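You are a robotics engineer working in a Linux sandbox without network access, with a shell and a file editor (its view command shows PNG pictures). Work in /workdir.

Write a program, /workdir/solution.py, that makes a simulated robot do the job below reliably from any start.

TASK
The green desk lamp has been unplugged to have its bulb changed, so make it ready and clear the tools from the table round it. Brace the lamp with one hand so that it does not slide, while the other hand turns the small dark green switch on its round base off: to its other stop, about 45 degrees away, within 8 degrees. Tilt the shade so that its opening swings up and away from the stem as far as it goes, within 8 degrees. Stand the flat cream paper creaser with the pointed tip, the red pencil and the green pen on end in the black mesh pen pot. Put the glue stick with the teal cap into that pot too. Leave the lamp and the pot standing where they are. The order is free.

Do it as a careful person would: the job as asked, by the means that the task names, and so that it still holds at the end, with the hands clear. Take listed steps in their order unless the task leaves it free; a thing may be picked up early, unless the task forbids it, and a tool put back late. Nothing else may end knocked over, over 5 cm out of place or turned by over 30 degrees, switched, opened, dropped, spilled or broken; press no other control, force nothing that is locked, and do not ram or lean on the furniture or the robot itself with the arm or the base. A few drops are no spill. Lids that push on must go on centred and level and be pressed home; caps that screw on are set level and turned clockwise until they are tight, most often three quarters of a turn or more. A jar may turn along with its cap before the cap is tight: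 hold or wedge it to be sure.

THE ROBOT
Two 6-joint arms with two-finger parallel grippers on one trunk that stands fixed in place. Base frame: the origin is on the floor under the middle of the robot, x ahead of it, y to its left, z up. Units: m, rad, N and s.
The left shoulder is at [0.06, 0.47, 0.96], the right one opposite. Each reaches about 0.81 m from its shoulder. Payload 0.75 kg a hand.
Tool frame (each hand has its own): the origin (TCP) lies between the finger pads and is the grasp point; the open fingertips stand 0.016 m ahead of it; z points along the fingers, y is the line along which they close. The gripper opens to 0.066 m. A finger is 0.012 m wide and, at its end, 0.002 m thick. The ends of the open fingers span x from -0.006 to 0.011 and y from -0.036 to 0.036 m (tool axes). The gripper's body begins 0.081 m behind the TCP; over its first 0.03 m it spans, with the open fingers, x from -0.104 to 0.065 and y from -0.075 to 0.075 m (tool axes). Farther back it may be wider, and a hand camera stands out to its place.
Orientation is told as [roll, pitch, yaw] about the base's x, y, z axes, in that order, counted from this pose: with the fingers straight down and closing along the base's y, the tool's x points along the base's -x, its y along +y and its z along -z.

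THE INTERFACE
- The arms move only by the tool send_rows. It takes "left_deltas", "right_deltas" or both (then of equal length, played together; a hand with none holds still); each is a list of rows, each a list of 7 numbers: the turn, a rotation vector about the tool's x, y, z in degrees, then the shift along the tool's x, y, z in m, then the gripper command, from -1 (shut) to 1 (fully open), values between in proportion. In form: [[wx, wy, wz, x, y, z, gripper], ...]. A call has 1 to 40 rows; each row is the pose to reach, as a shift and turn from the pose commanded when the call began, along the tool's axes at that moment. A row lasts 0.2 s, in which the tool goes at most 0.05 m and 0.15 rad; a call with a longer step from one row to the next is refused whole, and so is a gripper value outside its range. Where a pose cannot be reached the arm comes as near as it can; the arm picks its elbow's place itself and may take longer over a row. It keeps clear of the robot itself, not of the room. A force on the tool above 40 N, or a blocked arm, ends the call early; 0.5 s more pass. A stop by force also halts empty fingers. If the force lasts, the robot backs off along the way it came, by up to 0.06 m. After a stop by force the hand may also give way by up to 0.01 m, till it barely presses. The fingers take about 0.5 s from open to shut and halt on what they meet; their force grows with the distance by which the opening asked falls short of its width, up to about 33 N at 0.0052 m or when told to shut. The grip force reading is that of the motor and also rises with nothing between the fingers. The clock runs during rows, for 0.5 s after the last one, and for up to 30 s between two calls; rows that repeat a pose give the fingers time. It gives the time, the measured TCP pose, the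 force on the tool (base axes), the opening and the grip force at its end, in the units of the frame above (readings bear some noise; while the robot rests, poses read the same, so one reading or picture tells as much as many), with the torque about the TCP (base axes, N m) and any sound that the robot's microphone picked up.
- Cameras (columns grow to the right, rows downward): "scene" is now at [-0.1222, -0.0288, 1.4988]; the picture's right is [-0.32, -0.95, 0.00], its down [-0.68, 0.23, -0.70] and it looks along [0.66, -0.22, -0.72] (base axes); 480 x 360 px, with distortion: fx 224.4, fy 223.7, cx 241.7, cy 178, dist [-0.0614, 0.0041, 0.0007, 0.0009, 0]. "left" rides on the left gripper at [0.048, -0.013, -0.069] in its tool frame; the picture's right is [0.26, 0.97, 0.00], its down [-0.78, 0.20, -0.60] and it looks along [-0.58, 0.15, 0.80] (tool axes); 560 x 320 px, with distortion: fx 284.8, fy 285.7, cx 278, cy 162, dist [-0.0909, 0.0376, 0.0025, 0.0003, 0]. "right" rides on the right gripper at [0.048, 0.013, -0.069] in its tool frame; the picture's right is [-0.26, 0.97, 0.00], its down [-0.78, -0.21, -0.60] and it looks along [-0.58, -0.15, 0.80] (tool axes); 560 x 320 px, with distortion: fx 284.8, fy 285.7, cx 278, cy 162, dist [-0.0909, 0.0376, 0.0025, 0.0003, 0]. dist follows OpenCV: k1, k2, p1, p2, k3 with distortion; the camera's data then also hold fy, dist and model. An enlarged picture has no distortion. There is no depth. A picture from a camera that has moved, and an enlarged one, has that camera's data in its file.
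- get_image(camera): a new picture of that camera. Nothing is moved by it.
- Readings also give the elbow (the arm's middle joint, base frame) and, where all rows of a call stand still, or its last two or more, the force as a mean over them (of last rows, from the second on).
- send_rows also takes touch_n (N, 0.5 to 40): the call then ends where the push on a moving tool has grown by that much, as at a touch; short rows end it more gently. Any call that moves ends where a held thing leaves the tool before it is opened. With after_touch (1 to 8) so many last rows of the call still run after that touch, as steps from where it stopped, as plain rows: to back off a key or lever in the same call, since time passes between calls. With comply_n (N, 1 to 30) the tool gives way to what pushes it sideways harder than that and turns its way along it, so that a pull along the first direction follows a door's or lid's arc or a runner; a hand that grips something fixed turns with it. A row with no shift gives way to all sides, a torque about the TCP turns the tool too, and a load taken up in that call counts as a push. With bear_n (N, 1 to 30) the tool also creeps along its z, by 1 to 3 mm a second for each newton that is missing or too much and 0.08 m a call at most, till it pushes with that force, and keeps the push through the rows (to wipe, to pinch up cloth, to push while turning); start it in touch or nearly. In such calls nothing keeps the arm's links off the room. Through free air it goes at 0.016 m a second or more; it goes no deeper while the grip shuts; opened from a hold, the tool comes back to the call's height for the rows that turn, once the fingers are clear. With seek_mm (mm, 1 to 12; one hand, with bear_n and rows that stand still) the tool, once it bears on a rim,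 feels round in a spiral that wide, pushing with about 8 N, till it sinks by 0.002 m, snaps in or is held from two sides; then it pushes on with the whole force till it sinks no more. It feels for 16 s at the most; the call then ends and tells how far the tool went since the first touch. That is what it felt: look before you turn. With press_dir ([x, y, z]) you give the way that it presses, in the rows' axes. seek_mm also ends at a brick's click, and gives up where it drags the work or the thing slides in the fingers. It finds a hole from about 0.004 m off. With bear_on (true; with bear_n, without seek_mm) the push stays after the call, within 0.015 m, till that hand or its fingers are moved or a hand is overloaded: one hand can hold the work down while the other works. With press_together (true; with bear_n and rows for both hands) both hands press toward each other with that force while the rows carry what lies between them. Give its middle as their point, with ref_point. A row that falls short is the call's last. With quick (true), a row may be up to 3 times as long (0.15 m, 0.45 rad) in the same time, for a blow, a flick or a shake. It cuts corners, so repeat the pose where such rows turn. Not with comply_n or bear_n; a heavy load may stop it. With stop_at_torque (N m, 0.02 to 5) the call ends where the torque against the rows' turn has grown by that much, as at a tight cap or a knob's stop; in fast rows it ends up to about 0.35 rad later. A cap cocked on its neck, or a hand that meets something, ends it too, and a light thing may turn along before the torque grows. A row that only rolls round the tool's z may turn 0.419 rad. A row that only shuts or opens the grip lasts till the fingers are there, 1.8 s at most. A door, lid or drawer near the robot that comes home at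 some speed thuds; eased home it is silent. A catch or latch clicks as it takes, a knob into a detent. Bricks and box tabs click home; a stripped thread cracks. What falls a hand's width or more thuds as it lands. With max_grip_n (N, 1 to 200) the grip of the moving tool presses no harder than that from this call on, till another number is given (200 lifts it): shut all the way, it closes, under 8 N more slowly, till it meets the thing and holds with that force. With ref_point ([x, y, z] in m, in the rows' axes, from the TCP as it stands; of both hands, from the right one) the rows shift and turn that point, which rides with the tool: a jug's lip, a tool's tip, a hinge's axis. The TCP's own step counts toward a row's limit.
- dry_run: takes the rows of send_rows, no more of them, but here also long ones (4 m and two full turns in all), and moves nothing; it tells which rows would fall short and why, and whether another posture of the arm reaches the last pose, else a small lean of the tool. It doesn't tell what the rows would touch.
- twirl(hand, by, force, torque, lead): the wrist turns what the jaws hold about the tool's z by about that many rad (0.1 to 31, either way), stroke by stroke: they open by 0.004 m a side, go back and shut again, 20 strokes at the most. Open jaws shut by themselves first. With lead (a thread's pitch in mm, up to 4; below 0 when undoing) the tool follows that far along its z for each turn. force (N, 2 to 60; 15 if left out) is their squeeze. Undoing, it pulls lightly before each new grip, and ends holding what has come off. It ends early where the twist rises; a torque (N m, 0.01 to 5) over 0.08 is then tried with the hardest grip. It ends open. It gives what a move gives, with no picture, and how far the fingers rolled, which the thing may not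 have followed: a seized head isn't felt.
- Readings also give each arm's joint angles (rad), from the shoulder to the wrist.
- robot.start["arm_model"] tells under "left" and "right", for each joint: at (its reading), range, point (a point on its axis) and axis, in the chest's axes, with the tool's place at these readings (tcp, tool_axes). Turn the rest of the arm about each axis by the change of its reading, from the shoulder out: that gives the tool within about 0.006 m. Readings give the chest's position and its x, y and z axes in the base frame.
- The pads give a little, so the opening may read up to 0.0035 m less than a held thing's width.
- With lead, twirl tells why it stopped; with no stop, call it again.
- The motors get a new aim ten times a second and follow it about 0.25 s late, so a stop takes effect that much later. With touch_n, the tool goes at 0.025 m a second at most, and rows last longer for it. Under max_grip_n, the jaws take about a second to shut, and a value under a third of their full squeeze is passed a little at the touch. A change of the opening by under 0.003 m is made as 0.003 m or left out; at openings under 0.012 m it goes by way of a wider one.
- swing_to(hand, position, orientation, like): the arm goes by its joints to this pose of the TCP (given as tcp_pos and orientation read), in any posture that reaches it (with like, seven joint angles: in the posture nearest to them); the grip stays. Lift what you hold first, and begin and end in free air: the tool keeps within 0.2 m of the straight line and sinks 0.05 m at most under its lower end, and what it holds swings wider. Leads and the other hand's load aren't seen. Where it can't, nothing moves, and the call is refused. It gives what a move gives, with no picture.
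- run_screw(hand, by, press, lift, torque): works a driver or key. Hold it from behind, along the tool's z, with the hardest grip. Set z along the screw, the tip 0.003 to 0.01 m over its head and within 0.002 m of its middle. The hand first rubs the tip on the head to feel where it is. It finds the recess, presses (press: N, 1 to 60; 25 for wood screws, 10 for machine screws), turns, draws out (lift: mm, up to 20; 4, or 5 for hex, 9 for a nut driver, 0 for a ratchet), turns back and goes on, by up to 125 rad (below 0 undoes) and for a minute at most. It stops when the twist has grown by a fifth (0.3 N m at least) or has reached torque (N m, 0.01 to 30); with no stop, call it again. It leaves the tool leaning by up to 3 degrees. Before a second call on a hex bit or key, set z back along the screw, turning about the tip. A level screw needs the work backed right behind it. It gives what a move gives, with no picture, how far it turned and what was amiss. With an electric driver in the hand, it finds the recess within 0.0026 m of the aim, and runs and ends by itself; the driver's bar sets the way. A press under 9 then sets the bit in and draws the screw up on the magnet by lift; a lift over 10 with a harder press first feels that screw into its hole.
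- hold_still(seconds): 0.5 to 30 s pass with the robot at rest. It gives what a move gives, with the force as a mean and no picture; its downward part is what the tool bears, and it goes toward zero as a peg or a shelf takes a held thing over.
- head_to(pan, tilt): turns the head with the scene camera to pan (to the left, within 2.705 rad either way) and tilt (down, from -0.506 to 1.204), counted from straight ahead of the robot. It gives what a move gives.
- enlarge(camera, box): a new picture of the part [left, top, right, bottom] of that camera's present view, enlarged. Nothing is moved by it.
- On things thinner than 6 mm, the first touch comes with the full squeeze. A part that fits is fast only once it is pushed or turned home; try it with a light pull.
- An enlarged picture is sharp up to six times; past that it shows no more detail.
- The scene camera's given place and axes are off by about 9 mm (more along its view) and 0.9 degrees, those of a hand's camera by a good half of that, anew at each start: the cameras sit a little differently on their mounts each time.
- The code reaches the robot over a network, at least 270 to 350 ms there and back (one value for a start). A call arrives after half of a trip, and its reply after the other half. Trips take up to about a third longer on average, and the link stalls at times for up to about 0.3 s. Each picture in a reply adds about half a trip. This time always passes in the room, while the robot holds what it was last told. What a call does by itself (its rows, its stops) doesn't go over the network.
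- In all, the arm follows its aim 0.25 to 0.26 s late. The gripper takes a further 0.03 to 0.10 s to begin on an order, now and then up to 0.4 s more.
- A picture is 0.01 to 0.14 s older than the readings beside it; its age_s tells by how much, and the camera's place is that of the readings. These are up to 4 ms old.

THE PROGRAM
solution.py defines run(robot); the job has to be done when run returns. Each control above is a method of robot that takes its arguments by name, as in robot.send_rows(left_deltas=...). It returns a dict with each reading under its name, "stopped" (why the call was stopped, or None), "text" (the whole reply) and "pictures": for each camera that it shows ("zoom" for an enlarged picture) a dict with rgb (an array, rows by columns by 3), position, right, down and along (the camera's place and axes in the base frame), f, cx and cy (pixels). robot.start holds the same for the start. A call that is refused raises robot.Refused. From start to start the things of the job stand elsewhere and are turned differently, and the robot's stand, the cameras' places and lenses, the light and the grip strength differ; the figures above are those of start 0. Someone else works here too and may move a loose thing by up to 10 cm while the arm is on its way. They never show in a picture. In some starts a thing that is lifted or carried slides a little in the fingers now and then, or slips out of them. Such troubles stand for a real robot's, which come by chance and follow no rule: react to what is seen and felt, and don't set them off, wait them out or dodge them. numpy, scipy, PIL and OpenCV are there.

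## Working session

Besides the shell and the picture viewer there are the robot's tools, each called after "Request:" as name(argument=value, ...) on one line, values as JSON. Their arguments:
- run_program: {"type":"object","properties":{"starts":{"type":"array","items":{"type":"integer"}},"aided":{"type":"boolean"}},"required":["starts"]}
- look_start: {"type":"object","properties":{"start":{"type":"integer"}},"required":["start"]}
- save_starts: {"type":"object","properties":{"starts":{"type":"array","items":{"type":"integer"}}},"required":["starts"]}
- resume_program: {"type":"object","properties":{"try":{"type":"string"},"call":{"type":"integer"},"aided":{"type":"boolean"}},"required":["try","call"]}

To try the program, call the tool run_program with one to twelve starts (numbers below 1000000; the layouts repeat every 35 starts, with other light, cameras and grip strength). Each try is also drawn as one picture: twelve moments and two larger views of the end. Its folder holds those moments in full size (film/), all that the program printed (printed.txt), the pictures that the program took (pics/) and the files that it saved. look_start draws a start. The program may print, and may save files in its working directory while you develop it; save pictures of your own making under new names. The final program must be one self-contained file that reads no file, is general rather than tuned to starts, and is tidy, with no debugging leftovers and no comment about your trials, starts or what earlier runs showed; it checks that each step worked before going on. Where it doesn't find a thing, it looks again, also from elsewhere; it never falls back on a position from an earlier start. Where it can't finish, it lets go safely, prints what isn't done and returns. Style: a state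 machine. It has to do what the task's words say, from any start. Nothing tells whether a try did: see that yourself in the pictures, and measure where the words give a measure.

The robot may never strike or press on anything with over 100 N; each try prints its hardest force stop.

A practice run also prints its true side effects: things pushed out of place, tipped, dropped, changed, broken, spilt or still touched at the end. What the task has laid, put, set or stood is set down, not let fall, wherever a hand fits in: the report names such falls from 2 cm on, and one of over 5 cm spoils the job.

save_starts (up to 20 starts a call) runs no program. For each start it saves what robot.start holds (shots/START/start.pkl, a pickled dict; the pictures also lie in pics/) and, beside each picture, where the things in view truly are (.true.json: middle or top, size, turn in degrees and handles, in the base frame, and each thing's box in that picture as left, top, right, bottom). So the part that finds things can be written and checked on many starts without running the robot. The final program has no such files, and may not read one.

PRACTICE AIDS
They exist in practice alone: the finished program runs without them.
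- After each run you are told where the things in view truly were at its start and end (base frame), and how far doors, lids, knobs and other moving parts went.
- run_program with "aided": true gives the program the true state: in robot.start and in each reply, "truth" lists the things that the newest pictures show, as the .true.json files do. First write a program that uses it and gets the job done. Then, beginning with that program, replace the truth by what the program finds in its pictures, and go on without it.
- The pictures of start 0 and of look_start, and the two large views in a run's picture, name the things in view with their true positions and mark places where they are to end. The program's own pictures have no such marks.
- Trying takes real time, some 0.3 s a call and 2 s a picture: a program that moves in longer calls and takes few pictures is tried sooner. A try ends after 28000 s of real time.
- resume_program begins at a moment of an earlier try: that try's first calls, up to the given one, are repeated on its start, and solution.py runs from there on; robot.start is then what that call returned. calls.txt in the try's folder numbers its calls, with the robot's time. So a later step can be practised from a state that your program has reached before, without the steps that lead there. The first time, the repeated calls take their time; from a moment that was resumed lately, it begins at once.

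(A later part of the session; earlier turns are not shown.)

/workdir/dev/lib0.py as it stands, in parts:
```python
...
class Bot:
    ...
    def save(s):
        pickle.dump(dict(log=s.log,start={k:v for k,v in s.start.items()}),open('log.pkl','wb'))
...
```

```bash
cd /workdir && python3 -c "
from PIL import Image, ImageDraw
names=['245_zoom','255_zoom','257_right','258_zoom','263_right','264_zoom','277_zoom','278_zoom','312_zoom']
W,H=560,360
im=Image.new('RGB',(W*3,H*3))
for k,n in enumerate(names):
    p=Image.open(f'runs/041_start319/pics/{n}.png').convert('RGB'); p.thumbnail((W,H)); ImageDraw.Draw(p).text((3,3),n,fill='yellow'); im.paste(p,(k%3*W,k//3*H))
im.save('/tmp/m.png')
"; cat src/30_things.py
```

```text
# ---------------------------------------------------------------- outlines

def outline_rows(points, colour, depth, tangent=0.0, outward=0.0, radius=0.0):
    """Places where a colour should end: beside a tangent by a radius, or in an outward direction.

    Sizes are given in mm; depth is how far the colour reaches inward from there.
    """
    rows = np.zeros((len(points), 12))
    rows[:, :3], rows[:, 3:6], rows[:, 6:9] = np.array(points) / 1000, tangent, outward
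    rows[:, 9], rows[:, 10], rows[:, 11] = np.divide(radius, 1000), np.divide(depth, 1000), colour
    return rows


def flanks(start, end, radii, colour, count):
    """Both sides of a cone."""
    share = (np.arange(count) + 0.5) / count
    points = start + share[:, None] * np.subtract(end, start)
    radius = np.interp(share, [0, 1], np.broadcast_to(radii, 2))
    return np.concatenate([outline_rows(points, colour, radius, way * np.subtract(end, start), radius=radius)
                           for way in (1, -1)])


def circle(height, radius, colour, depth, count, way=1):
    """A circle round the z axis with the colour inside it (way 1) or outside it (way -1)."""
    spokes = ring(0, 1, count)
    return outline_rows(radius * spokes + height * UP, colour, depth, outward=way * spokes)


def band(start, end, radius, colour, count):
    """A coloured stretch of a rod that lies along x."""
    ends = outline_rows([(start, 0, 0), (end, 0, 0)], colour, 8, outward=[(-1, 0, 0), (1, 0, 0)])
    return np.r_[flanks((start, 0, 0), (end, 0, 0), radius, colour, count), ends]


def contrast(view, outline, origins, axes, reach):
    """For each pose and each row of the outline, how much the colour drops there; NaN if unseen."""
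    points, tangent, outward = (outline[:, k:k + 3] @ np.swapaxes(axes, -1, -2) for k in (0, 3, 6))
    points = points + origins[:, None]
    rays = unit(points - view.position)
    across = unit(np.cross(tangent, rays) + outward - rays * (outward * rays).sum(-1, keepdims=True) + 1e-9)
    radius, depth, colour = outline[:, 9:10], outline[:, 10:11], outline[:, 11]
    return (view.colour_at(points + across * (radius - np.minimum(reach, depth)), colour)
            - view.colour_at(points + across * (radius + reach), colour))


def likeness(views, outline, origins, axes, reach):
    """How well an outline at each of these poses fits the pictures, summed over them."""
    axes = np.broadcast_to(axes, (len(origins), 3, 3))
    batches = [(origins[k:k + 2000], axes[k:k + 2000]) for k in range(0, len(origins), 2000)]
    return sum(np.concatenate([np.nansum(contrast(view, outline, *batch, reach), 1) for batch in batches])
               for view in views) / len(outline)


def evidence(views, outline, origin, axes, reach=0.0025):
    """The mean contrast over what is seen of an outline, and how many whole outlines that amounts to."""
    drops = np.array([contrast(view, outline, origin[None], axes[None], reach) for view in views])
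    seen = np.isfinite(drops).sum()
    return np.nansum(drops) / max(seen, 1), seen / len(outline)


def climb(score, guess, spread, reaches=(0.004, 0.003, 0.002, 0.002, 0.0015, 0.0015, 0.0012, 0.0012)):
    """The parameters near a guess at which score(parameters, reach) is highest."""
    rng = np.random.default_rng(0)
    guess, shape = np.array(guess, float), np.diag(np.square(spread))
    for reach in reaches:
        trials = rng.multivariate_normal(guess, shape, 60 * len(guess))
        trials[0] = guess
        best = trials[np.argsort(-score(trials, reach))[:6 * len(guess)]]
        step = best.mean(0) - guess
        guess, shape = guess + step, 0.1 * shape + np.atleast_2d(np.cov(best.T)) + 0.5 * np.outer(step, step)
    return guess


def best_apart(trials, scores, spacing, count):
    """The best few trials that differ from each other by more than the spacing."""
    trials, chosen = trials[np.argsort(-scores)[:500]], []
    while len(trials) and len(chosen) < count:
        chosen.append(trials[0])
        trials = trials[np.any(np.abs(trials - trials[0]) > spacing, 1)]
    return chosen


def search(score, trials, spread, count=4):
    """The best parameters: the most promising trials are each refined."""
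    starts = best_apart(trials, score(trials, 0.004), 3 * np.array(spread), count)
    peaks = np.array([climb(score, start, spread) for start in starts])
    return peaks[score(peaks, 0.002).argmax()]


def sight(views, outline, poses, trials, spread, cost=lambda trials: 0, count=4):
    """The pose of a family that fits the pictures best, with the evidence for it."""
    def score(values, reach):
        return likeness(views, outline, *poses(values), reach) - cost(values)

    if len(trials) > 3000:
        trials = trials[np.argsort(cost(trials) - likeness(views, outline[::3], *poses(trials), 0.004))[:3000]]
    return sighting(views, outline, poses, search(score, trials, spread, count))


def sighting(views, outline, poses, values):
    centre, axes = (part[0] for part in poses(values[None]))
    clarity, seen = evidence(views, outline, centre, axes)
    return SimpleNamespace(values=values, centre=centre, axes=axes, clarity=clarity, seen=seen)


def scatter(spreads, count):
    """Trials strewn round zero, with zero itself first."""
    return np.random.default_rng(0).normal(size=(count, len(spreads))) * spreads * (np.arange(count) > 0)[:, None]


def spots(view, colour, z, step=4):
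    """Where the patches of a colour in a picture would be, if they were at this height."""
    rows, columns = np.nonzero(blur(np.nan_to_num(view.colours[colour]), 1.5)[::step, ::step] > 0.35)
    return view.on_level(step * np.c_[columns, rows], z) if len(rows) else np.zeros((0, 3))


def on_table(xy, height=0.0):
    return np.c_[xy[:, :2], np.full(len(xy), TABLE + height)]


# ---------------------------------------------------------------- the things

class Lamp:
    """The desk lamp. Its own x points the way the shade swings; angles count from the stops to reach."""

    STEM = np.array([(0, 0, 55), (-3.5, 0.3, 133), (-13.4, 1.7, 203), (-22.9, 5, 263), (-25.1, 4.2, 303),
                     (-17.1, 2.7, 348)])
    SHADE = np.array([(0, 19.8), (40.2, 23.8), (58.5, 40.8), (72.2, 44), (113.2, 53.9)])
    LEVER = np.array([(0, 2.8), (39, 3.7)])
    # For each moving part: its pivot, its axis, and its own axes (z along the part) when at the stop.
    HINGES = {"shade": (np.array([0, 0, 0.375]), np.array([0, 1.0, 0]),
                        about_y(-0.611) @ about_z(0.497) @ about_y(np.pi - 0.602)),
              "switch": (np.array([0.013, -0.0663, 0.024]), heading(-2.182), about_z(-0.611) @ about_y(1.083))}
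    BASE = np.r_[circle(1, 85.5, LAMP_GREEN, 20, 40), circle(13.5, 85.5, LAMP_GREEN, 20, 40)]
    STALK = np.concatenate([flanks(a, b, 6, LAMP_GREEN, 4) for a, b in zip(STEM, STEM[1:])])
    OUTLINES = {"shade": np.concatenate([circle(t, r, LAMP_GREEN, 15, n) for (t, r), n in zip(SHADE[::2], (12, 24, 48))]
                                        + [flanks(t * UP, u * UP, (r, s), LAMP_GREEN, 6)
                                           for (t, r), (u, s) in (SHADE[:2], SHADE[3:])]),
                "switch": np.r_[flanks(2 * UP, 36 * UP, (2.6, 3.5), DARK_GREEN, 10),
                                outline_rows([39 * UP], DARK_GREEN, 6, outward=UP)]}

    def __init__(self):
        self.place, self.found = np.zeros(5), False
        self.angles = {"shade": np.radians(36), "switch": np.radians(45)}

    def frame(self, place=None):
        """A place holds x, y, yaw and a tilt about x and y: the stiff cord may prop up one side of the base."""
        place = self.place if place is None else place
        tilt = place[..., 3:5] @ np.eye(3)[:2]
        origin = place[..., :3] * [1, 1, 0] + np.multiply.outer(TABLE + 0.0855 * length(tilt), UP)
        return origin, turn(tilt) @ about_z(place[..., 2])

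    def part_frame(self, part, angle=None, place=None):
        origin, axes = self.frame(place)
        pivot, axis, at_stop = self.HINGES[part]
        angle = self.angles[part] if angle is None else angle
        return origin + axes @ pivot, axes @ turn(np.multiply.outer(angle, axis)) @ at_stop

    def hinge(self, part):
        return self.frame()[1] @ self.HINGES[part][1]

    def part_cones(self, part, angle=None):
        origin, axes = self.part_frame(part, angle)
        profile = (self.SHADE if part == "shade" else self.LEVER) / 1000
        return [(origin + t * axes[:, 2], origin + u * axes[:, 2], r, s)
                for (t, r), (u, s) in zip(profile, profile[1:])]

    def base_cones(self):
        origin, axes = self.frame()
        layers = (0, 0.0135, 0.0855, 0.0855), (0.0135, 0.025, 0.0855, 0.062), (0.025, 0.058, 0.027, 0.012)
        return [(origin + low * axes[:, 2], origin + high * axes[:, 2], r, s) for low, high, r, s in layers]

    def stem_cones(self):
        origin, axes = self.frame()
        points = origin + self.STEM @ axes.T / 1000
        return [(a, b, 0.006, 0.006) for a, b in zip(points, points[1:])]

    def cones(self):
        return self.base_cones() + self.stem_cones() + self.part_cones("shade") + self.part_cones("switch")

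    def score(self, views, trials, reach):
        """Trials hold a place and the angle of the shade."""
        place = trials[:, :5]
        return (likeness(views, self.BASE, *self.frame(place), reach)
                + likeness(views, self.STALK, *self.frame(place), reach)
                + likeness(views, self.OUTLINES["shade"], *self.part_frame("shade", trials[:, 5], place), 1.5 * reach)
                + likeness(views, self.OUTLINES["switch"], *self.part_frame("switch", None, place), reach)
                - 2 * length(place[:, 3:]))

    def find(self, views):
        """Look for its base wherever the first view shows its colour. Tells whether it was found."""
        centres = spots(views[0], LAMP_GREEN, TABLE + 0.02, 6)
        if len(centres) == 0:
            return False
        centre = search(lambda xy, reach: likeness(views[:1], self.BASE, on_table(xy), np.eye(3), 2 * reach),
                        centres[:, :2], [0.004] * 2, 1)
        if evidence(views[:1], self.BASE, at_height(centre, TABLE), np.eye(3), 0.008)[0] < 0.4:
            return False
        tilts = np.r_[np.zeros((1, 2)), ring(0, 0.022, 6)[:, :2], ring(0, 0.05, 12)[:, :2]]
        angles = np.radians([0, 12, 24, 36]) if self.found else [self.angles["shade"]]
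        yaw, tilt, angle = combinations(np.arange(-np.pi, np.pi, 0.05), np.arange(len(tilts)), angles)
        trials = np.c_[np.tile(centre, (len(yaw), 1)), yaw, tilts[tilt], angle]
        best = search(partial(self.score, views), trials, [0.003, 0.003, 0.07, 0.015, 0.015, 0.04], 6)
        self.place, self.found = best[:5], True
        return True

    def track(self, views):
        """Refine where the lamp stands. Tells whether the first view shows it still about there."""
        start, spread = np.r_[self.place, self.angles["shade"]], np.array([0.003, 0.003, 0.03, 0.005, 0.005, 0.05])

        def score(trials, reach):
            return self.score(views, trials, reach) - 0.01 * length((trials - start) / spread) ** 2

        self.place = climb(score, start, spread)[:5]
        clarity, seen = evidence(views[:1], self.BASE, *self.frame())
        return clarity > 0.3 or seen < 0.2

    def offset(self, view, spread):
        """By how much the lamp seems shifted to a hand's camera."""
        parts = [(np.r_[self.BASE, self.STALK], *self.frame())]
        parts += [(self.OUTLINES[part], *self.part_frame(part)) for part in self.angles]

        def score(shifts, reach):
            return (sum(likeness([view], outline, origin + shifts, axes, reach * spread / 0.003)
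                        for outline, origin, axes in parts)
                    - 0.003 * (length(shifts) / spread) ** 2)

        return climb(score, np.zeros(3), [spread] * 3)

    def measure(self, part, views):
        """Measure a part's angle, allowing for a small error in its pivot. Tells whether the pictures show it."""
        spread = {"shade": 0.005, "switch": 0.0025}[part]

        def poses(trials):
            pivot, axes = self.part_frame(part, trials[:, 0])
            return pivot + trials[:, 1:], axes

        trials = np.array(combinations(np.radians(np.arange(-9.0, 60, 3)), *[np.array([-spread, 0, spread])] * 3)).T
        best = sight(views, self.OUTLINES[part], poses, trials, [0.04] + [spread / 2] * 3,
                     lambda trials: 0.005 * (length(trials[:, 1:]) / spread) ** 2 + ramp(trials[:, 0], -0.14, -0.7))
        if best.clarity * best.seen < 0.3 or best.values[0] < -0.13:
            return False
        self.angles[part] = best.values[0]
        return True


class Pot:
    RADIUS, MOUTH, HEIGHT, FLOOR = 0.04, 0.0365, 0.098, 0.004
    OUTLINE = np.r_[circle(2, 39, GREY, 8, 36), circle(96, 40, GREY, 1.5, 24), circle(96, 36.5, GREY, 1.5, 24, -1),
                    flanks(0 * UP, 96 * UP, 39, GREY, 8)]

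    def __init__(self):
        self.centre, self.found, self.lost = np.zeros(3), False, False

    def cones(self):
        return [(self.centre, self.centre + self.HEIGHT * UP, self.RADIUS, self.RADIUS)]

    def hidden(self, view):
        return evidence([view], self.OUTLINE, self.centre, np.eye(3))[1] < 0.6

    def wall_distance(self, points):
        offset = points - self.centre
        return np.hypot(length(offset[..., :2]) - self.RADIUS + 0.002,
                        np.maximum(offset[..., 2] - self.HEIGHT + 0.002, 0)) - 0.002

    @staticmethod
    def roundness(views, xy):
        """How well edges follow the foot and the rim of a pot at each of these places."""
        batches = [on_table(xy[k:k + 2000])[:, None] for k in range(0, len(xy), 2000)]
        loops = [ring(z * UP, 0.0385, 36) for z in (0.002, 0.096)]
        return sum(np.concatenate([np.nansum(view.edges_along(centres + loop), 1) for centres in batches])
                   for view in views for loop in loops) / 72

    def find(self, views, anywhere=False):
        """Look for the pot near where it was, or else all over the table. Tells whether it was found."""
        nearby = self.found and not anywhere
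        around, extent = (self.centre[:2], [0.13, 0.13]) if nearby else (np.array([0.48, 0.0]), [0.3, 0.5])
        trials = around + np.array(combinations(*[np.arange(-half, half, 0.004) for half in extent])).T
        best = sight(views, self.OUTLINE, lambda xy: (on_table(xy), about_z(0 * xy[:, 0])), trials, [0.002] * 2,
                     lambda xy: 0.15 * nearby * ramp(length(xy - around), 0.005, 0.03) - self.roundness(views, xy))
        stayed = nearby and length(best.centre - self.centre) < 0.02
        needed = 0.45 if stayed else 0.62
        if best.seen < 0.5 or best.clarity + self.roundness(views, best.values[None])[0] / best.seen < needed:
            return False
        if best.seen > 0.7 or not stayed:
            self.centre = best.centre
        self.found = True
        return True


class Tool:
    """A thing for the pot: a rod along its own x, with its width along y.

    Its place is "table", "hand", "pot", or None while that is not known.
    """

    def __init__(self, name, size, holds, colour, colour_at, outline, stands=False):
        """Sizes in mm. It can be gripped at the holds along it; its main colour is centred on colour_at."""
        self.name, self.outline, self.stands = name, outline, stands
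        self.colour, self.colour_at = colour, colour_at / 1000
        (self.length, self.width, self.thickness), self.holds = np.array(size) / 1000, np.array(holds) / 1000
        self.place, self.centre, self.axes = None, np.zeros(3), about_y(-np.pi / 2) if stands else np.eye(3)
        # A view of the table in which the tool's own place is hidden, so that all its likenesses are other things.
        self.background = None

    def put(self, place, centre, axes):
        self.place, self.centre, self.axes = place, centre, axes

    def ends(self):
        return self.centre + np.outer([-0.5, 0.5], self.length * self.axes[:, 0])

    def end(self, way):
        """Its upper end (way 1) or its lower one (way -1)."""
        return max(self.ends(), key=lambda end: way * end[2])

    def upright(self):
        return self.axes[2, 0] > 0.7

    def cones(self):
        return [(*self.ends(), self.width / 2, self.width / 2)]

    def balls(self, centre, axes):
        radius = max(self.thickness / 2, 0.0035)
        reaches = np.array([self.length, self.width]) / 2 - radius
        rows = [np.linspace(-reach, reach, int(1.8 + 2 * reach / (0.008 + radius))) for reach in reaches]
        places = np.array(combinations(*rows)).T
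        return np.c_[centre + places @ axes[:, :2].T, np.full(len(places), radius)]

    def resting(self, trials, upright):
        """Poses on the table for rows of x, y and yaw."""
        if upright:
            return on_table(trials, self.length / 2), about_z(trials[:, 2]) @ about_y(-np.pi / 2)
        return on_table(trials, self.thickness / 2), about_z(trials[:, 2])

    def sight_on_table(self, views):
        """The likeliest pose on the table, wherever the views show its colour and the background doesn't.

        From one side a thing that stands looks like one that lies along the line of sight,
        so the posture that it last had counts for more.
        """
        found, background = [SimpleNamespace(clarity=0, seen=0, weight=0)], self.background
        for upright in (False, True)[:1 + self.stands]:
            height = self.length / 2 + self.colour_at if upright else self.thickness / 2
            marks = np.concatenate([spots(view, self.colour, TABLE + height) for view in views])
            marks = marks[np.all((marks[:, :2] > TableMap.LOW) & (marks[:, :2] < TableMap.HIGH), 1)]
            if background and len(marks):
                marks = marks[~(background.colour_at(marks[:, None], self.colour)[:, 0] > 0.25)]
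            if len(marks):
                yaws = [0.0] if upright else np.arange(0, 2 * np.pi, 0.09)
                index, yaw = combinations(np.arange(0, len(marks), 1 + len(marks) // 1500), yaws)
                trials = np.c_[(marks[index] - (not upright) * self.colour_at * heading(yaw))[:, :2], yaw]
                best = sight(views, self.outline, partial(self.resting, upright=upright), trials,
                             [0.003, 0.003, 0.04], count=6)
                if background:
                    best.clarity -= max(0, np.prod(evidence([background], self.outline, best.centre, best.axes)))
                best.clarity *= 1.15 if upright else 1
                best.weight = 1.2 if upright == self.upright() else 1
                found.append(best)
        return max(found, key=lambda one: one.clarity * one.seen * one.weight)

    def sight_nearby(self, views):
        """The likeliest pose on the table close to the present one."""
        upright, spreads = self.upright(), np.array([0.006, 0.006, 0.05])
        start = np.r_[self.centre[:2], bearing(self.axes[:, 1]) - np.pi / 2]
        return sight(views, self.outline, lambda steps: self.resting(start + steps * [1, 1, not upright], upright),
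                     scatter(spreads, 1500), spreads / 3, lambda steps: 0.005 * length(steps / spreads) ** 2)

    def sight_in_grip(self, scene, hand, tcp, axes, grip):
        """The likeliest pose in the fingers, where it may have slid or swivelled from its last pose in the grip.

        A pose scores by the length of edge that it explains. Trials hold three shifts and two turns
        in the grip, and by how much the whole hand seems shifted to the scene camera.
        """
        spreads = np.array([0.01, 0.002, 0.004, 0.2, 0.02, 0.003, 0.003, 0.003])
        frame = np.array([grip[1][:, 0], [0, 1, 0], np.cross(grip[1][:, 0], [0, 1, 0])])
        lengthwise = np.abs(self.outline[:, 6]) < 0.5

        def poses(steps):
            swivel = turn(steps[:, 3:5] @ frame[1:])
            centres = PADS + np.einsum("nij,nj->ni", swivel, grip[0] - PADS + steps[:, :3] @ frame)
            return tcp + centres @ axes.T, axes @ swivel @ grip[1]

        def explained(view, centres, tool_axes, reach, usual_distance, least):
            rays = centres[:, None] + self.outline[:, :3] @ np.swapaxes(tool_axes, 1, 2) - view.position
            slant = np.where(lengthwise, length(np.cross(unit(rays), tool_axes[:, None, :, 0])), 1)
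            weight = slant * usual_distance / np.maximum(length(rays), 0.05)
            drops = contrast(view, self.outline, centres, tool_axes, reach)
            return np.nansum((drops - least) * weight, 1) / len(self.outline)

        def score(steps, reach):
            centres, tool_axes = poses(steps)
            cost = np.log1p((steps[:, :4] / spreads[:4] * [3, 1, 1, 3]) ** 2).sum(1)
            cost += length(steps[:, 4:] / spreads[4:]) ** 2 / 2
            return (explained(scene, centres + steps[:, 5:], tool_axes, reach, length(tcp - scene.position), 0.05)
                    + explained(hand, centres, tool_axes, 0.6 * reach, 0.07, 0.3) - 0.015 * cost)

        trials = np.r_[scatter(spreads / 3, 1000), scatter(spreads * [1.5, 0.5, 1, 1.5, 0.5, 0.5, 0.5, 0.5], 5000)]
        fine = np.array([0.002, 0.001, 0.0015, 0.03, 0.01, 0.002, 0.002, 0.002])
        still, moved = climb(score, 0 * fine, fine / [2, 1, 1, 3, 1, 1, 1, 1]), search(score, trials, fine)
        gain = np.diff(score(np.array([still, moved]), 0.002))[0]
        return sighting([scene, hand], self.outline, poses, moved if gain > (0.07 if self.stands else 0.045) else still)

    def sight_in_pot(self, views, pot):
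        """The likeliest pose in the pot, either end up: by where its foot is and where it passes the rim's level."""
        room, rng = Pot.RADIUS - 0.002 - self.thickness / 2, np.random.default_rng(0)

        def poses(trials, way):
            along = unit(np.c_[trials[:, 2:4] - trials[:, :2], np.full(len(trials), Pot.HEIGHT - Pot.FLOOR)])
            across = unit(np.cross(along, heading(trials[:, 4])))
            foot = pot.centre + np.c_[trials[:, :2], np.full(len(trials), Pot.FLOOR)]
            return foot + along * self.length / 2, np.stack([way * along, across, way * np.cross(along, across)], -1)

        def cost(trials):
            return 20 * np.maximum(length(trials[:, :4].reshape(-1, 2, 2)) - room, 0).sum(1)

        places = room * rng.uniform(size=(6000, 2, 1)) ** 0.3 * heading(rng.uniform(0, 2 * np.pi, (6000, 2)))[..., :2]
        trials = np.c_[places.reshape(-1, 4), rng.uniform(0, np.pi, len(places))]
        found = [sight(views, self.outline, partial(poses, way=way), trials, [0.004, 0.004, 0.002, 0.002, 0.4], cost, 3)
                 for way in (1, -1)]
        return max(found, key=lambda one: one.clarity * one.seen)


def the_tools():
    """The four things for the pot, with their outlines."""
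    cap_spokes = ring(0, 1, 12)[:, [2, 0, 1]]
    glue = np.r_[flanks((-46, 0, 0), (6, 0, 0), 12, WHITE, 6), flanks((10, 0, 0), (46, 0, 0), 12.3, TEAL, 7),
                 outline_rows(12 * cap_spokes + (45, 0, 0), TEAL, 10, outward=cap_spokes)]
    pen = np.r_[band(-62, 20, 5, PEN_GREEN, 10), band(20, 55, 4.8, BLACK, 4)]
    blade = np.array([(x, y * np.interp(x, [52, 85], [11, 1]), 0) for x in np.arange(-80, 81, 10) for y in (-1, 1)])
    creaser = np.r_[outline_rows(blade, WHITE, np.abs(blade[:, 1]), outward=np.sign(blade) * [0, 1, 0]),
                    outline_rows([(-85, y, 0) for y in (-6, -2, 2, 6)], WHITE, 10, outward=(-1, 0, 0))]
    pencil = np.r_[band(-63, 71, 3.7, RED, 14), band(-76, -64, 3.7, WHITE, 1)]
    return [Tool("glue stick", (97, 25, 25), (-41, -35, 35, 41), TEAL, 29, glue, stands=True),
            Tool("pen", (142, 10.4, 10), (-48, -38, 36, 46), PEN_GREEN, -21, pen),
            Tool("paper creaser", (170, 22, 5), (-60, -45, 42), WHITE, -15, creaser),
            Tool("pencil", (172, 7.6, 7.4), (-56, -42, 42, 58), RED, 4, pencil)]


def grown(cones, margin):
    return [(a - margin * unit(b - a), b + margin * unit(b - a), r + margin, s + margin) for a, b, r, s in cones]


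def cone_corners(start, end, start_radius, end_radius):
    """Points whose hull is a cone."""
    along = unit(end - start)
    across = unit(np.cross(along, [0.3, 0.9, 0.01]))
    spokes = turn(np.outer(np.linspace(0, 2 * np.pi, 16, endpoint=False), along)) @ across
    return np.r_[start + start_radius * spokes, end + end_radius * spokes]


class Clutter:
    """The room taken by the pale things on the table (cord, plug, bottles), carved out of several pictures."""

    CELL, HEIGHT, LOOP_HEIGHT, LOOP_REACH, SPECK = 0.005, 0.17, 0.11, 0.21, 15

    def __init__(self, views, known_cones, lamp):
        self.low = np.r_[TableMap.LOW, TABLE + self.CELL]
        axes = [np.arange(low, high, self.CELL)
                for low, high in zip(self.low, np.r_[TableMap.HIGH, TABLE + self.HEIGHT])]
        points = np.stack(np.meshgrid(*axes, indexing="ij"), -1)
        votes = np.array([self.vote(view, points.reshape(len(points), -1, 3), known_cones, 0.08 if k else 0.3)
                          for k, view in enumerate(views)])
        votes = votes.reshape(-1, *points.shape[:-1])
        possible, count = (votes >= 0).all(0), votes.sum(0)
        standing = np.logical_and.accumulate(possible & (count >= 2), 2)
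        loop = (length((points - lamp)[..., :2]) < self.LOOP_REACH) & (points[..., 2] < TABLE + self.LOOP_HEIGHT)
        taken = standing | binary_propagation(standing & loop, np.ones((3, 3, 3)),
                                              possible & loop & (count + votes[0] >= 3))
        pieces = label(taken, np.ones((3, 3, 3)))[0]
        self.taken = taken & (np.bincount(pieces.ravel()) > self.SPECK)[pieces]
        self.distances = distance_transform_edt(~self.taken) * self.CELL

    @staticmethod
    def vote(view, points, known_cones, least):
        """1 where a picture shows something pale, -1 where it shows something else, 0 where it can't tell."""
        bare = View(view.picture, view.position, view.axes, view.clear.copy())
        bare.hide([cone_corners(*cone) for cone in grown(known_cones, 0.002)])
        pale = (np.nan_to_num(np.maximum(view.colours[WHITE], view.colours[TEAL])) > least).astype(np.uint8)
        pale = cv2.morphologyEx(pale, cv2.MORPH_OPEN, np.ones((3, 3), np.uint8))
        unsure = cv2.dilate(pale | (1 - bare.clear), np.ones((7, 7), np.uint8))
        marks = cv2.dilate(pale, np.ones((3, 3), np.uint8)) + unsure
        marks, seen = bare.resample(points, marks)
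        return (marks.astype(np.int8) - 1) * (seen & ((points - view.position) @ view.axes[:, 2] > 0.05))

    def distance(self, points):
        index = (points - self.low) / self.CELL
        inside = np.clip(np.round(index), 0, np.array(self.distances.shape) - 1).astype(int)
        return np.hypot(self.distances[inside[..., 0], inside[..., 1], inside[..., 2]],
                        length(index - inside) * self.CELL)
```

View /tmp/m.png

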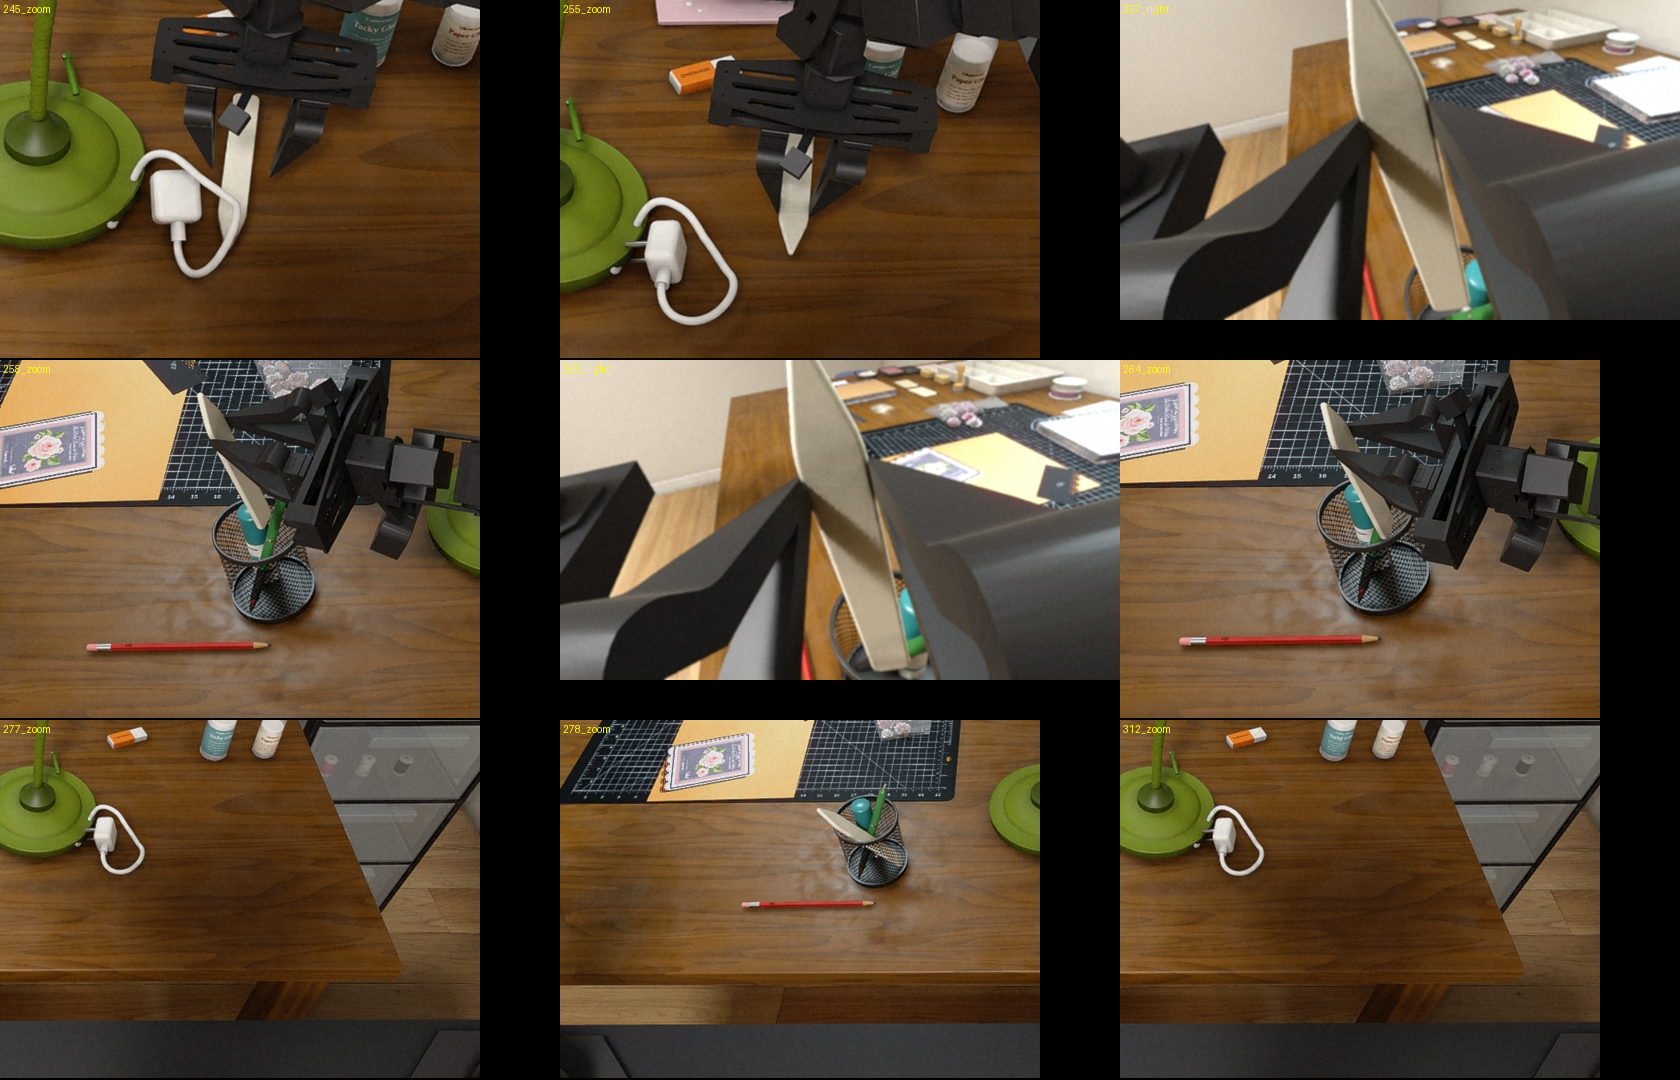

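```bash
cd /workdir && cat dev/rec.py; echo ------; cat dev/rp.py; echo ------; cat dev/n.sh; echo -----; cat dev/fake.py | head -80; ls runs | awk -F_start '{ if ($2%35==4) print }'
```

```text
# ---- development recorder
import pickle, time, resource
LOG, TRUTH, NOTES, SNAP, DESK = [], {}, [], [], []
def note(*a):
    s = ' '.join(np.array2string(x, precision=3, suppress_small=True) if isinstance(x, np.ndarray) else (f'{x:.2f}' if isinstance(x, float) else str(x)) for x in a)
    NOTES.append('#%d ' % len(LOG) + s)
def mm(v): return str(np.round(np.array(v) * 1000).astype(int).tolist()).replace(' ', '')
def tru(name):
    t = TRUTH.get(name.replace('paper creaser', 'bone folder').replace('switch', 'lamp switch').replace('shade', 'lamp shade'), {})
    return t['now'] if 'now' in t else f"T{mm(t['centre'])} y{t['yaw']:.0f} t{t['tilt']}" if t else ''
def wrapm(cls, name, after):
    f = getattr(cls, name)
    def g(self, *a, **k):
        r = f(self, *a, **k); after(self, r, *a, **k); return r
    g.__name__ = name; setattr(cls, name, g)
_call = Rig.call
def _logged(self, control, **kw):
    r = _call(self, control, **kw)
    for t in r.get('truth', []): TRUTH[t['name']] = t
    keep = dict(r)
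    if 'pictures' in keep: keep['pictures'] = {c: dict(p, rgb=cv2.imencode('.png', p['rgb'])[1]) for c, p in keep['pictures'].items()}
    LOG.append(dict(control=control, kw=kw, reply=keep, state={k: v for k, v in self.state.items() if k not in ('pictures', 'text', 'truth')},
                    cal=(self.calibration.state.copy(), {k: v.copy() for k, v in self.calibration.play.items()})))
    for p in r.get('pictures', {}).values(): p['call'] = len(LOG)
    if r.get('stopped'): note('STOPPED', r['stopped'])
    return r
Rig.call = _logged
_reg = Calibration.register
def _register(self, side, q, *a):
    b = forward(side, q + self.joint_errors(side, q))[0]; ok = _reg(self, side, q, *a)
    note('  look', side, ok, mm(forward(side, q + self.joint_errors(side, q))[0] - b)); return ok
Calibration.register = _register
wrapm(Arm, 'follow', lambda s, r, w, *a, **k: note('   ', s.name[0], mm(s.pose()[0]), 'miss', mm(s.pose()[0] - forward(s.side, np.array(w)[-1])[0]), 'F%.0f' % length(s.rig.state[s.name + '_ft_force']), 'n%d' % len(w)))
wrapm(Arm, 'set_opening', lambda s, r, o: note('   ', s.name[0], 'open', round(o, 3), s.opening()))
def vs(views): return [(v.picture.get('call'), v.position, v.axes, cv2.imencode('.png', v.clear)[1], None if 'call' in v.picture else dict(v.picture, rgb=cv2.imencode('.jpg', v.rgb)[1])) for v in views]
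def seen(kind):
    def f(s, r, views, *a):
        if kind == 'grip': views, a = [views, a[0]], a[1:]
        if hasattr(r, 'centre'):
            note(' ', kind, s.name, 'c%.2f s%.2f' % (r.clarity, r.seen), mm(r.centre), r.axes[:, 0].round(2), mm(r.values * [1, 1, 1, .0573, .0573, 1, 1, 1]) if kind == 'grip' else mm(r.values * [1, 1, .0573]) if kind == 'near' else '', tru(s.name))
            SNAP.append(dict(call=len(LOG), kind=kind, name=s.name, views=vs(views), found=vars(r), args=[getattr(x, 'centre', x) for x in a]))
    return f
for n, k in (('sight_on_table', 'table'), ('sight_nearby', 'near'), ('sight_in_grip', 'grip'), ('sight_in_pot', 'inpot')): wrapm(Tool, n, seen(k))
def _pot(s, r, views, *a):
    note('  pot', r, mm(s.centre), np.array(evidence(views, s.OUTLINE, s.centre, np.eye(3))), tru('pen pot'))
    SNAP.append(dict(call=len(LOG), kind='pot', name='pot', views=vs(views), found=dict(centre=s.centre, axes=np.eye(3))))
wrapm(Pot, 'find', _pot)
def _meas(s, r, part, views):
    note('  measure', part, r, float(np.degrees(s.angles[part])), tru(part))
    SNAP.append(dict(call=len(LOG), kind='part', name=part, views=vs(views), found=dict(zip(('centre', 'axes'), s.part_frame(part))), place=s.place))
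wrapm(Lamp, 'measure', _meas)
wrapm(Lamp, 'track', lambda s, r, v: note('  lamp', r, mm(s.place[:2]), float(np.degrees(s.place[2]) + 90), np.degrees(s.place[3:]).round(1), tru('green desk lamp')))
wrapm(Lamp, 'offset', lambda s, r, *a: note('  offset', mm(r)))
def att(a, q):
    z = forward(a.side, q)[1][:, 2]; return f"{a.name[0]} az{np.degrees(bearing(z)):.0f} t{np.degrees(np.arccos(np.clip(-z[2], -1, 1))):.0f}"
wrapm(Desk, 'plan_grasp', lambda s, r, t: note('  grasp', att(r.arm, r.q[2]), r.merit, 'relay' * bool(r.takers), mm(r.grip[0])))
wrapm(Desk, 'plan_lift', lambda s, r, *a: note('  lift', mm(r[0])))
wrapm(Desk, 'plan_braced_push', lambda s, r, p: note('  push', att(r.push.arm, r.push.q[2]), r.push.merit, r.push.offsets, 'brace', att(r.brace.arm, r.brace.q[2]), r.brace.merit, mm(r.brace.tcps[-1])))
wrapm(Desk, 'gentlest_insert', lambda s, r, arm, *a, **k: k and r and note('  insert', att(arm, r[0].q[3]), r[0].merit, mm(r[0].feet - s.pot.centre), r[0].upward))
wrapm(Job, 'lower', lambda s, r, tcp: note('  foot', mm(r), 'dev', mm(r - (s.plan.feet + tcp - s.plan.tcps[3] - s.pot.centre)), 'gap', mm(s.desk.mouth_gap(s.tool, s.plan.feet[None], s.plan.upward[None], (s.plan.axes @ s.grasp.grip[1][:, 1])[None]))))
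def _state(name):
    f = getattr(Job, name)
    def g(self):
        note('==', name, self.task, 't%.0f' % self.rig.state['clock'], 'cpu%.0f' % time.process_time(), 'mb%d' % (resource.getrusage(0).ru_maxrss >> 10))
        DESK.append(dict(call=len(LOG), state=name, task=self.task, lamp=(self.lamp.place.copy(), dict(self.lamp.angles)), pot=self.pot.centre.copy(),
                         tools=[(t.place, t.centre.copy(), t.axes.copy()) for t in self.desk.tools], joints=[a.joints() for a in self.arms], openings=[a.opening() for a in self.arms],
                         grasp=self.grasp and (self.grasp.arm.name, self.grasp.grip), footholds=self.desk.footholds,
                         table=self.desk.table and (self.desk.table.position, cv2.imencode('.png', self.desk.table.wood.astype(np.uint8))[1])))
        open('notes.txt', 'w').write('\n'.join(NOTES) + '\n')
        try: return f(self)
        except Trouble as e: note('!!', e); raise
    g.__name__ = name; setattr(Job, name, g)
for n in 'calibrate review choose search brace push check_part reach take aim enter insert release check_pot put_down recover give_up report'.split(): _state(n)
def run(robot):
    job = Job(robot)
    try: job.run()
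    finally:
        open('notes.txt', 'w').write('\n'.join(NOTES) + '\n')
        pickle.dump(dict(log=LOG, snap=SNAP, desk=DESK, start=robot.start, cal=job.rig.calibration.__dict__, truth=TRUTH, overview=job.rig.overview,
                         clutter=job.desk.clutter and np.argwhere(job.desk.clutter.taken)), open('log.pkl', 'wb'))
------
from snap import *
def desk_at(r,call,state=None):
    D,cal=load(r); s=[s for s in D['desk'] if s['call']==call and (state is None or s['state']==state)][-1]
    rig=Rig(SimpleNamespace(start=D['start'])); cal.state,cal.play=D['log'][call-1]['cal']; rig.calibration=cal; rig.state=D['log'][call-1]['state']; rig.overview=D['overview']
    d=Desk(rig); d.lamp.place=np.r_[s['lamp'][0],0,0][:5]; d.lamp.angles=s['lamp'][1]; d.pot.centre=s['pot']; d.footholds=s['footholds']
    for t,v in zip(d.tools,s['tools']): t.put(*v)
    rig.table=d.table=TableMap([cal.scene_view(D['overview'])]); d.table.wood=cv2.imdecode(s['table'][1],0)>0
    C=Clutter.__new__(Clutter); C.low=np.r_[TableMap.LOW,TABLE+.005]; C.taken=np.zeros((140,230,34),bool); C.taken[tuple(D['clutter'].T)]=True; C.distances=distance_transform_edt(~C.taken)*.005; d.clutter=C
    return D,d,s
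------
#!/bin/bash
# notes of run $1 between calls $2 and $3
awk -v a=$2 -v b=$3 '{n=substr($1,2)+0; if(n>=a&&n<=b)print}' /workdir/runs/$1/notes.txt | grep -v -e ' lamp True' -e 'measure shade' ${4:+-e "$4"} | sed 's/  */ /g' | cut -c1-150
-----
from off import *
import truth as TR
def fake(s):
    T=TR.truth(s); robot=SimpleNamespace(start=TR.start(s)); rig=Rig(robot); rig.state=dict(rig.state)
    for h in SIDES: rig.state[h+'_joint angles']=list(np.insert(HOME,2,0))
    rig.table=TableMap([rig.calibration.scene_view(robot.start['pictures']['scene'])])
    d=Desk(rig); d.table=rig.table; L=T["green desk lamp"]; d.lamp.place=np.r_[L["centre"][:2],np.radians(L["yaw"]-90),0,0]
    d.pot.centre=at_height(T['pen pot']['centre'],TABLE); d.clutter=SimpleNamespace(distance=lambda p:np.ones(p.shape[:-1]))
    for t in d.tools:
        tt=T.get(t.name.replace('paper creaser','bone folder'))
        if tt is None: continue
        c,a=t.resting(np.array([[*tt['centre'][:2],np.radians(tt['yaw'])]]),t.stands); t.put('table',c[0],a[0])
    d.footholds=np.array([e for c in d.lamp.cones()+d.pot.cones()+d.tool_cones('table') for e in c[:2] if e[2]<TABLE+.015])
    return d,T
def att(R): 
    z=R[:,2]; return f"az{np.degrees(bearing(z)):.0f} t{np.degrees(np.arccos(np.clip(-z[2],-1,1))):.0f}"
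007_start4
012_start4
018_start109
023_start144
028_start214
035_start249
041_start319
```

```bash
cd /workdir && cat src/50_arm.py; nproc
```

```text
# ---------------------------------------------------------------- moving

class Servo:
    """Learns how far from its command each joint comes to rest: its sag, less the friction in its way."""

    # For each joint, in mrad: the offset, the sag per N m of load, the friction, and the friction per N m.
    EXPECTED = [(0, 0, 2.5, 0), (-3.4, 2.9, 10.8, 1.2), (0, 0, 8.5, 0), (0, 20, 4, 0), (0, 5, 6, 0), (0, 0, 6, 0)]
    SPREAD = [(2, 0, 1, 0), (3, 0.5, 2, 0.3), (2, 0.7, 2, 0), (5, 15, 2, 0), (2, 6, 2, 0), (4, 0, 2, 0)]
    DRIFT = [(3, 0, 1, 0), (4, 0, 2, 0), (4, 0, 1.5, 0), (9, 0, 1.5, 0), (4, 0, 1.5, 0), (8, 0, 1.5, 0)]

    def __init__(self, side):
        self.side, self.terms = side, np.array(self.EXPECTED) / 1000
        self.doubt = self.variances(self.SPREAD)

    @staticmethod
    def variances(spreads):
        return np.eye(4) * (np.array(spreads)[:, None] / 1000) ** 2

    def factors(self, q, direction):
        load = np.r_[0, joint_loads(self.side, q), 0]
        return np.c_[np.ones(6), load, -direction, -direction * np.abs(load)]

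    def offset(self, q, direction):
        return (self.factors(q, direction) * self.terms).sum(1)

    def learn(self, q, direction, offset, distance):
        """A Kalman step for the joints that have just moved."""
        self.doubt += self.variances(self.DRIFT) * (0.02 + distance)
        factors = self.factors(q, direction) * np.abs(direction)[:, None]
        link = np.einsum("jab,jb->ja", self.doubt, factors)
        gain = link / ((link * factors).sum(1, keepdims=True) + 0.0012 ** 2)
        self.terms += gain * np.clip(offset - self.offset(q, direction), -0.015, 0.015)[:, None]
        self.doubt -= gain[:, :, None] * link[:, None]


class Arm:
    """One arm, moved in calibrated joint angles with its sag and friction allowed for."""

    def __init__(self, rig, name):
        self.rig, self.name, self.side = rig, name, SIDES[name]
        self.servo = Servo(self.side)
        self.command, self.grip = self.read_joints(), 1.0
        self.way_out, self.stops, self.anchored = [], [], False

    def read_joints(self):
        return np.delete(np.array(self.rig.state[self.name + "_joint angles"], float), 2)

    def joints(self):
        q = self.read_joints()
        return q + self.rig.calibration.joint_errors(self.side, q)

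    def pose(self):
        return forward(self.side, self.joints())[:2]

    def opening(self):
        return self.rig.state[self.name + "_opening"]

    def force(self):
        return self.rig.state[self.name + "_ft_force"]

    def balls(self):
        centres, radii = arm_balls(self.side, self.joints()[None], hand_balls(self.side, self.opening()))
        return centres[0], radii

    def distance(self):
        """The distance function of this arm as it stands, with a margin."""
        centres, radii = self.balls()
        return partial(balls_distance, centres, radii + 0.012)

    def follow(self, waypoints, speed=0.2, free=True):
        """Go through waypoints, easing in and out, and let the joints relax there.

        Free means that the arm touches nothing, so that the servo can learn from the move.
        """
        waypoints = np.array(waypoints)
        marks = np.r_[0, np.cumsum(travel(waypoints[1:], waypoints[:-1]) + 1e-9)]
        count = int(np.ceil(1.5 * marks[-1] / (0.2 * speed)))
        ease = np.linspace(0, 1, count + 2)[1:]
        path = np.stack([np.interp(marks[-1] * ease ** 2 * (3 - 2 * ease), marks, q) for q in waypoints.T], -1)
        commands, turning_point, direction = [], waypoints[0], np.zeros(6)
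        for q in path:
            moved = np.abs(q - turning_point) > 0.002
            direction = np.where(moved, np.sign(q - turning_point), direction)
            turning_point = np.where(moved, q, turning_point)
            commands.append(self.command_for(q, direction))
        self.send(commands + [commands[-1], commands[-1], self.command_for(path[-1], 0.25 * direction)])
        if free and travel(path[-1], HOME) > 0.1:
            self.servo.learn(path[-1], direction, self.read_joints() - commands[-1], marks[-1])

    def command_for(self, q, direction):
        return q - self.rig.calibration.joint_errors(self.side, q) - self.servo.offset(q, direction)

    def send(self, commands):
        """Play joint commands as rows of tool poses."""
        fine = []
        for a, b in zip([self.command] + commands[:-1], commands):
            (p, q), (r, s) = forward(self.side, [a, b])[:2]
            steps = max(length(q - p) / 0.045, length(turn_vector(r.T @ s)) / 0.135, 1e-3)
            fine.extend(np.linspace(a, b, 1 + int(np.ceil(steps)))[1:])
        for k in range(0, len(fine), 40):
            origin, origin_axes = forward(self.side, self.command)[:2]
            tcps, axes = forward(self.side, fine[k:k + 40])[:2]
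            rows = np.c_[np.degrees(turn_vector(origin_axes.T @ axes)), (tcps - origin) @ origin_axes,
                         np.full(len(tcps), self.grip)]
            reply = self.rig.call("send_rows", **{self.name + "_deltas": rows.tolist()})
            self.command = fine[k:k + 40][-1]
            if reply["stopped"] or "out of reach" in reply["text"]:
                self.command, self.anchored = self.command_for(self.joints(), np.zeros(6)), False
                reason = reply["stopped"] or "out of reach"
                if "held thing" not in reason:
                    self.stops.append(self.joints())
                raise Trouble(f"the {self.name} arm was stopped: {reason}")

    def anchor(self):
        """Command the home pose outright, so that the rows count from a known pose."""
        tcp, axes = forward(self.side, HOME)[:2]
        reply = self.rig.call("swing_to", hand=self.name, position=tcp.tolist(), like=np.insert(HOME, 2, 0).tolist(),
                              orientation=Rotation.from_matrix(axes @ FINGERS_DOWN).as_euler("xyz").tolist())
        self.anchored = not reply["stopped"]
        self.command = HOME if self.anchored else self.command_for(self.joints(), np.zeros(6))

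    def settle(self, goal, tolerance=0.0015):
        """Nudge the arm until the tool rests at this posture."""
        for _ in range(3):
            if length(self.pose()[0] - forward(self.side, goal)[0]) < tolerance:
                break
            self.follow([self.joints(), goal])

    def line(self, tcp, axes=None, speed=0.08, settle=False, free=True):
        """Move the tool straight to a pose."""
        start, start_axes = self.pose()
        axes = start_axes if axes is None else axes
        share = np.linspace(0, 1, 9)[:, None]
        q, room = solve_line(self.side, start + share * (tcp - start),
                             start_axes @ turn(share * turn_vector(start_axes.T @ axes)))
        if room < -0.06:
            raise Trouble(f"the {self.name} arm can't go that way")
        self.follow(q, speed, free)
        if settle:
            self.settle(q[-1])

    def press_along(self, postures, speed=0.03):
        """Go through postures against a resistance, adding to each aim what the arm lags by, within bounds."""
        aim, lag = self.joints(), 0
        for q in postures:
            self.follow([aim, q + lag], speed, free=False)
            aim = q + lag
            lag = (aim - self.joints()) * min(1, 0.022 / travel(aim, self.joints()))

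    def holds(self):
        return self.grip == -1 and self.opening() > EMPTY

    def back_off(self):
        """Take the noted way out from among the things."""
        while self.way_out:
            self.line(self.pose()[0] + self.way_out.pop(0), free=False)

    def set_opening(self, opening):
        self.grip = float(np.clip(2 * opening / MAX_OPENING - 1, -1, 1))
        self.send([self.command] * 4)


class Rig:
    """The robot with its latest readings, its cameras and their calibration."""

    def __init__(self, robot):
        self.robot, self.state = robot, robot.start
        self.calibration = Calibration()
        self.arms = {name: Arm(self, name) for name in SIDES}
        self.overview, self.table = None, None
        for name, side in SIDES.items():
            picture = robot.start["pictures"][name]
            axes = Rotation.from_euler("xyz", robot.start[name + "_orientation"]).as_matrix() @ FINGERS_DOWN
            self.calibration.mount[side] = (axes.T @ (picture["position"] - np.array(robot.start[name + "_tcp_pos"])),
                                            axes.T @ camera_axes(picture))

    def call(self, control, **arguments):
        try:
            reply = getattr(self.robot, control)(**arguments)
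        except self.robot.Refused as refusal:
            raise Trouble(f"{control} was refused: {refusal}") from refusal
        if "clock" in reply:
            self.state = reply
        return reply

    def picture(self, camera):
        return self.call("get_image", camera=camera)["pictures"][camera]

    def arm_solids(self, arms):
        corners = unit(np.array(combinations(*[[-1, 0, 1]] * 3)).T + 1e-9)
        return [centre + 1.05 * radius * corners for arm in arms for centre, radius in zip(*arm.balls())]

    def close_up(self, points, least=84):
        """An enlarged scene picture that holds these points."""
        view = self.calibration.scene_view(self.overview)
        pixels = view.project(np.reshape(points, (-1, 3)))
        width = min(max(least, *(np.ptp(pixels, axis=0) * [1, 4 / 3])), view.size[0])
        half = np.array([width / 2, width * 3 / 8])
        middle = np.clip((pixels.min(0) + pixels.max(0)) / 2, half, view.size - half)
        box = np.round(np.r_[middle - half, middle + half]).astype(int).tolist()
        picture = self.call("enlarge", camera="scene", box=box)["pictures"]["zoom"]
        return self.calibration.scene_view(picture).hide(self.arm_solids(self.arms.values()))

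    def tiles(self, xs, ys):
        """Enlarged pictures of the table between these lines."""
        return [self.close_up([(x, y, TABLE) for x in depth for y in (width[0] - 0.015, width[1] + 0.015)])
                for depth in zip(xs, xs[1:]) for width in zip(ys, ys[1:])]

    def map_table(self):
        self.call("head_to", pan=0.0, tilt=0.85)
        self.overview = self.picture("scene")
        self.table = TableMap(self.tiles([0.19, 0.44, 0.8], [-0.53, -0.26, 0.01, 0.28, 0.55]))

    def hand_look(self, arm):
        """A hand picture; where it shows enough of the table, it also refines the calibration."""
        picture, q = self.picture(arm.name), arm.read_joints()
        clear = View(picture, *self.calibration.camera_in_tool(arm.side)).hide(finger_solids(arm.opening())).clear
        self.calibration.register(arm.side, q, picture, clear, self.table, self.overview)
        others = [other for other in self.arms.values() if other is not arm]
        return View(picture, *self.calibration.hand_pose(arm.side, q), clear).hide(self.arm_solids(others))
2
```

```bash
cd /workdir && cat src/*.py dev/rec.py > solution.py && python3 -c "import ast;ast.parse(open('solution.py').read())" && ls runs | tail -5; for r in $(ls -d runs/0*); do [ -f $r/log.pkl ] && echo -n "$(basename $r) "; done; df -h /workdir | tail -1
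```

```text
041_start324
041_start325
041_start330
041_start331
041_start332
004_start2 005_start2 005_start5 006_start0 006_start3 006_start6 007_start11 007_start15 007_start26 007_start27 007_start30 007_start4 008_start3 009_start3 010_start0 010_start11 010_start3 011_start0 011_start2 011_start3 012_start0 012_start1 012_start2 012_start3 012_start4 012_start5 012_start6 012_start7 014_start10 014_start12 014_start14 014_start16 014_start17 014_start18 014_start20 015_start13 015_start19 015_start21 015_start24 015_start34 015_start8 015_start9 016_start22 016_start23 016_start24 016_start25 016_start28 016_start29 016_start31 016_start32 016_start33 017_start11 017_start15 017_start26 017_start27 017_start31 017_start32 019_start105 019_start106 019_start111 019_start112 020_start114 020_start115 020_start116 020_start117 020_start118 020_start119 020_start120 020_start121 020_start140 021_start122 021_start123 021_start124 021_start125 021_start126 021_start127 021_start128 021_start129 021_start156 022_start130 022_start131 022_start132 022_start133 022_start134 022_start135 022_start136 022_start137 022_start138 022_start139 022_start164 025_start138 025_start143 025_start151 025_start152 025_start153 025_start175 029_start241 030_start136 030_start241 033_start271 033_start275 034_start212 034_start226 034_start271 034_start275 036_start250 036_start252 039_start259 039_start311 /dev/vda        252G   14G   68G  17% /
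```

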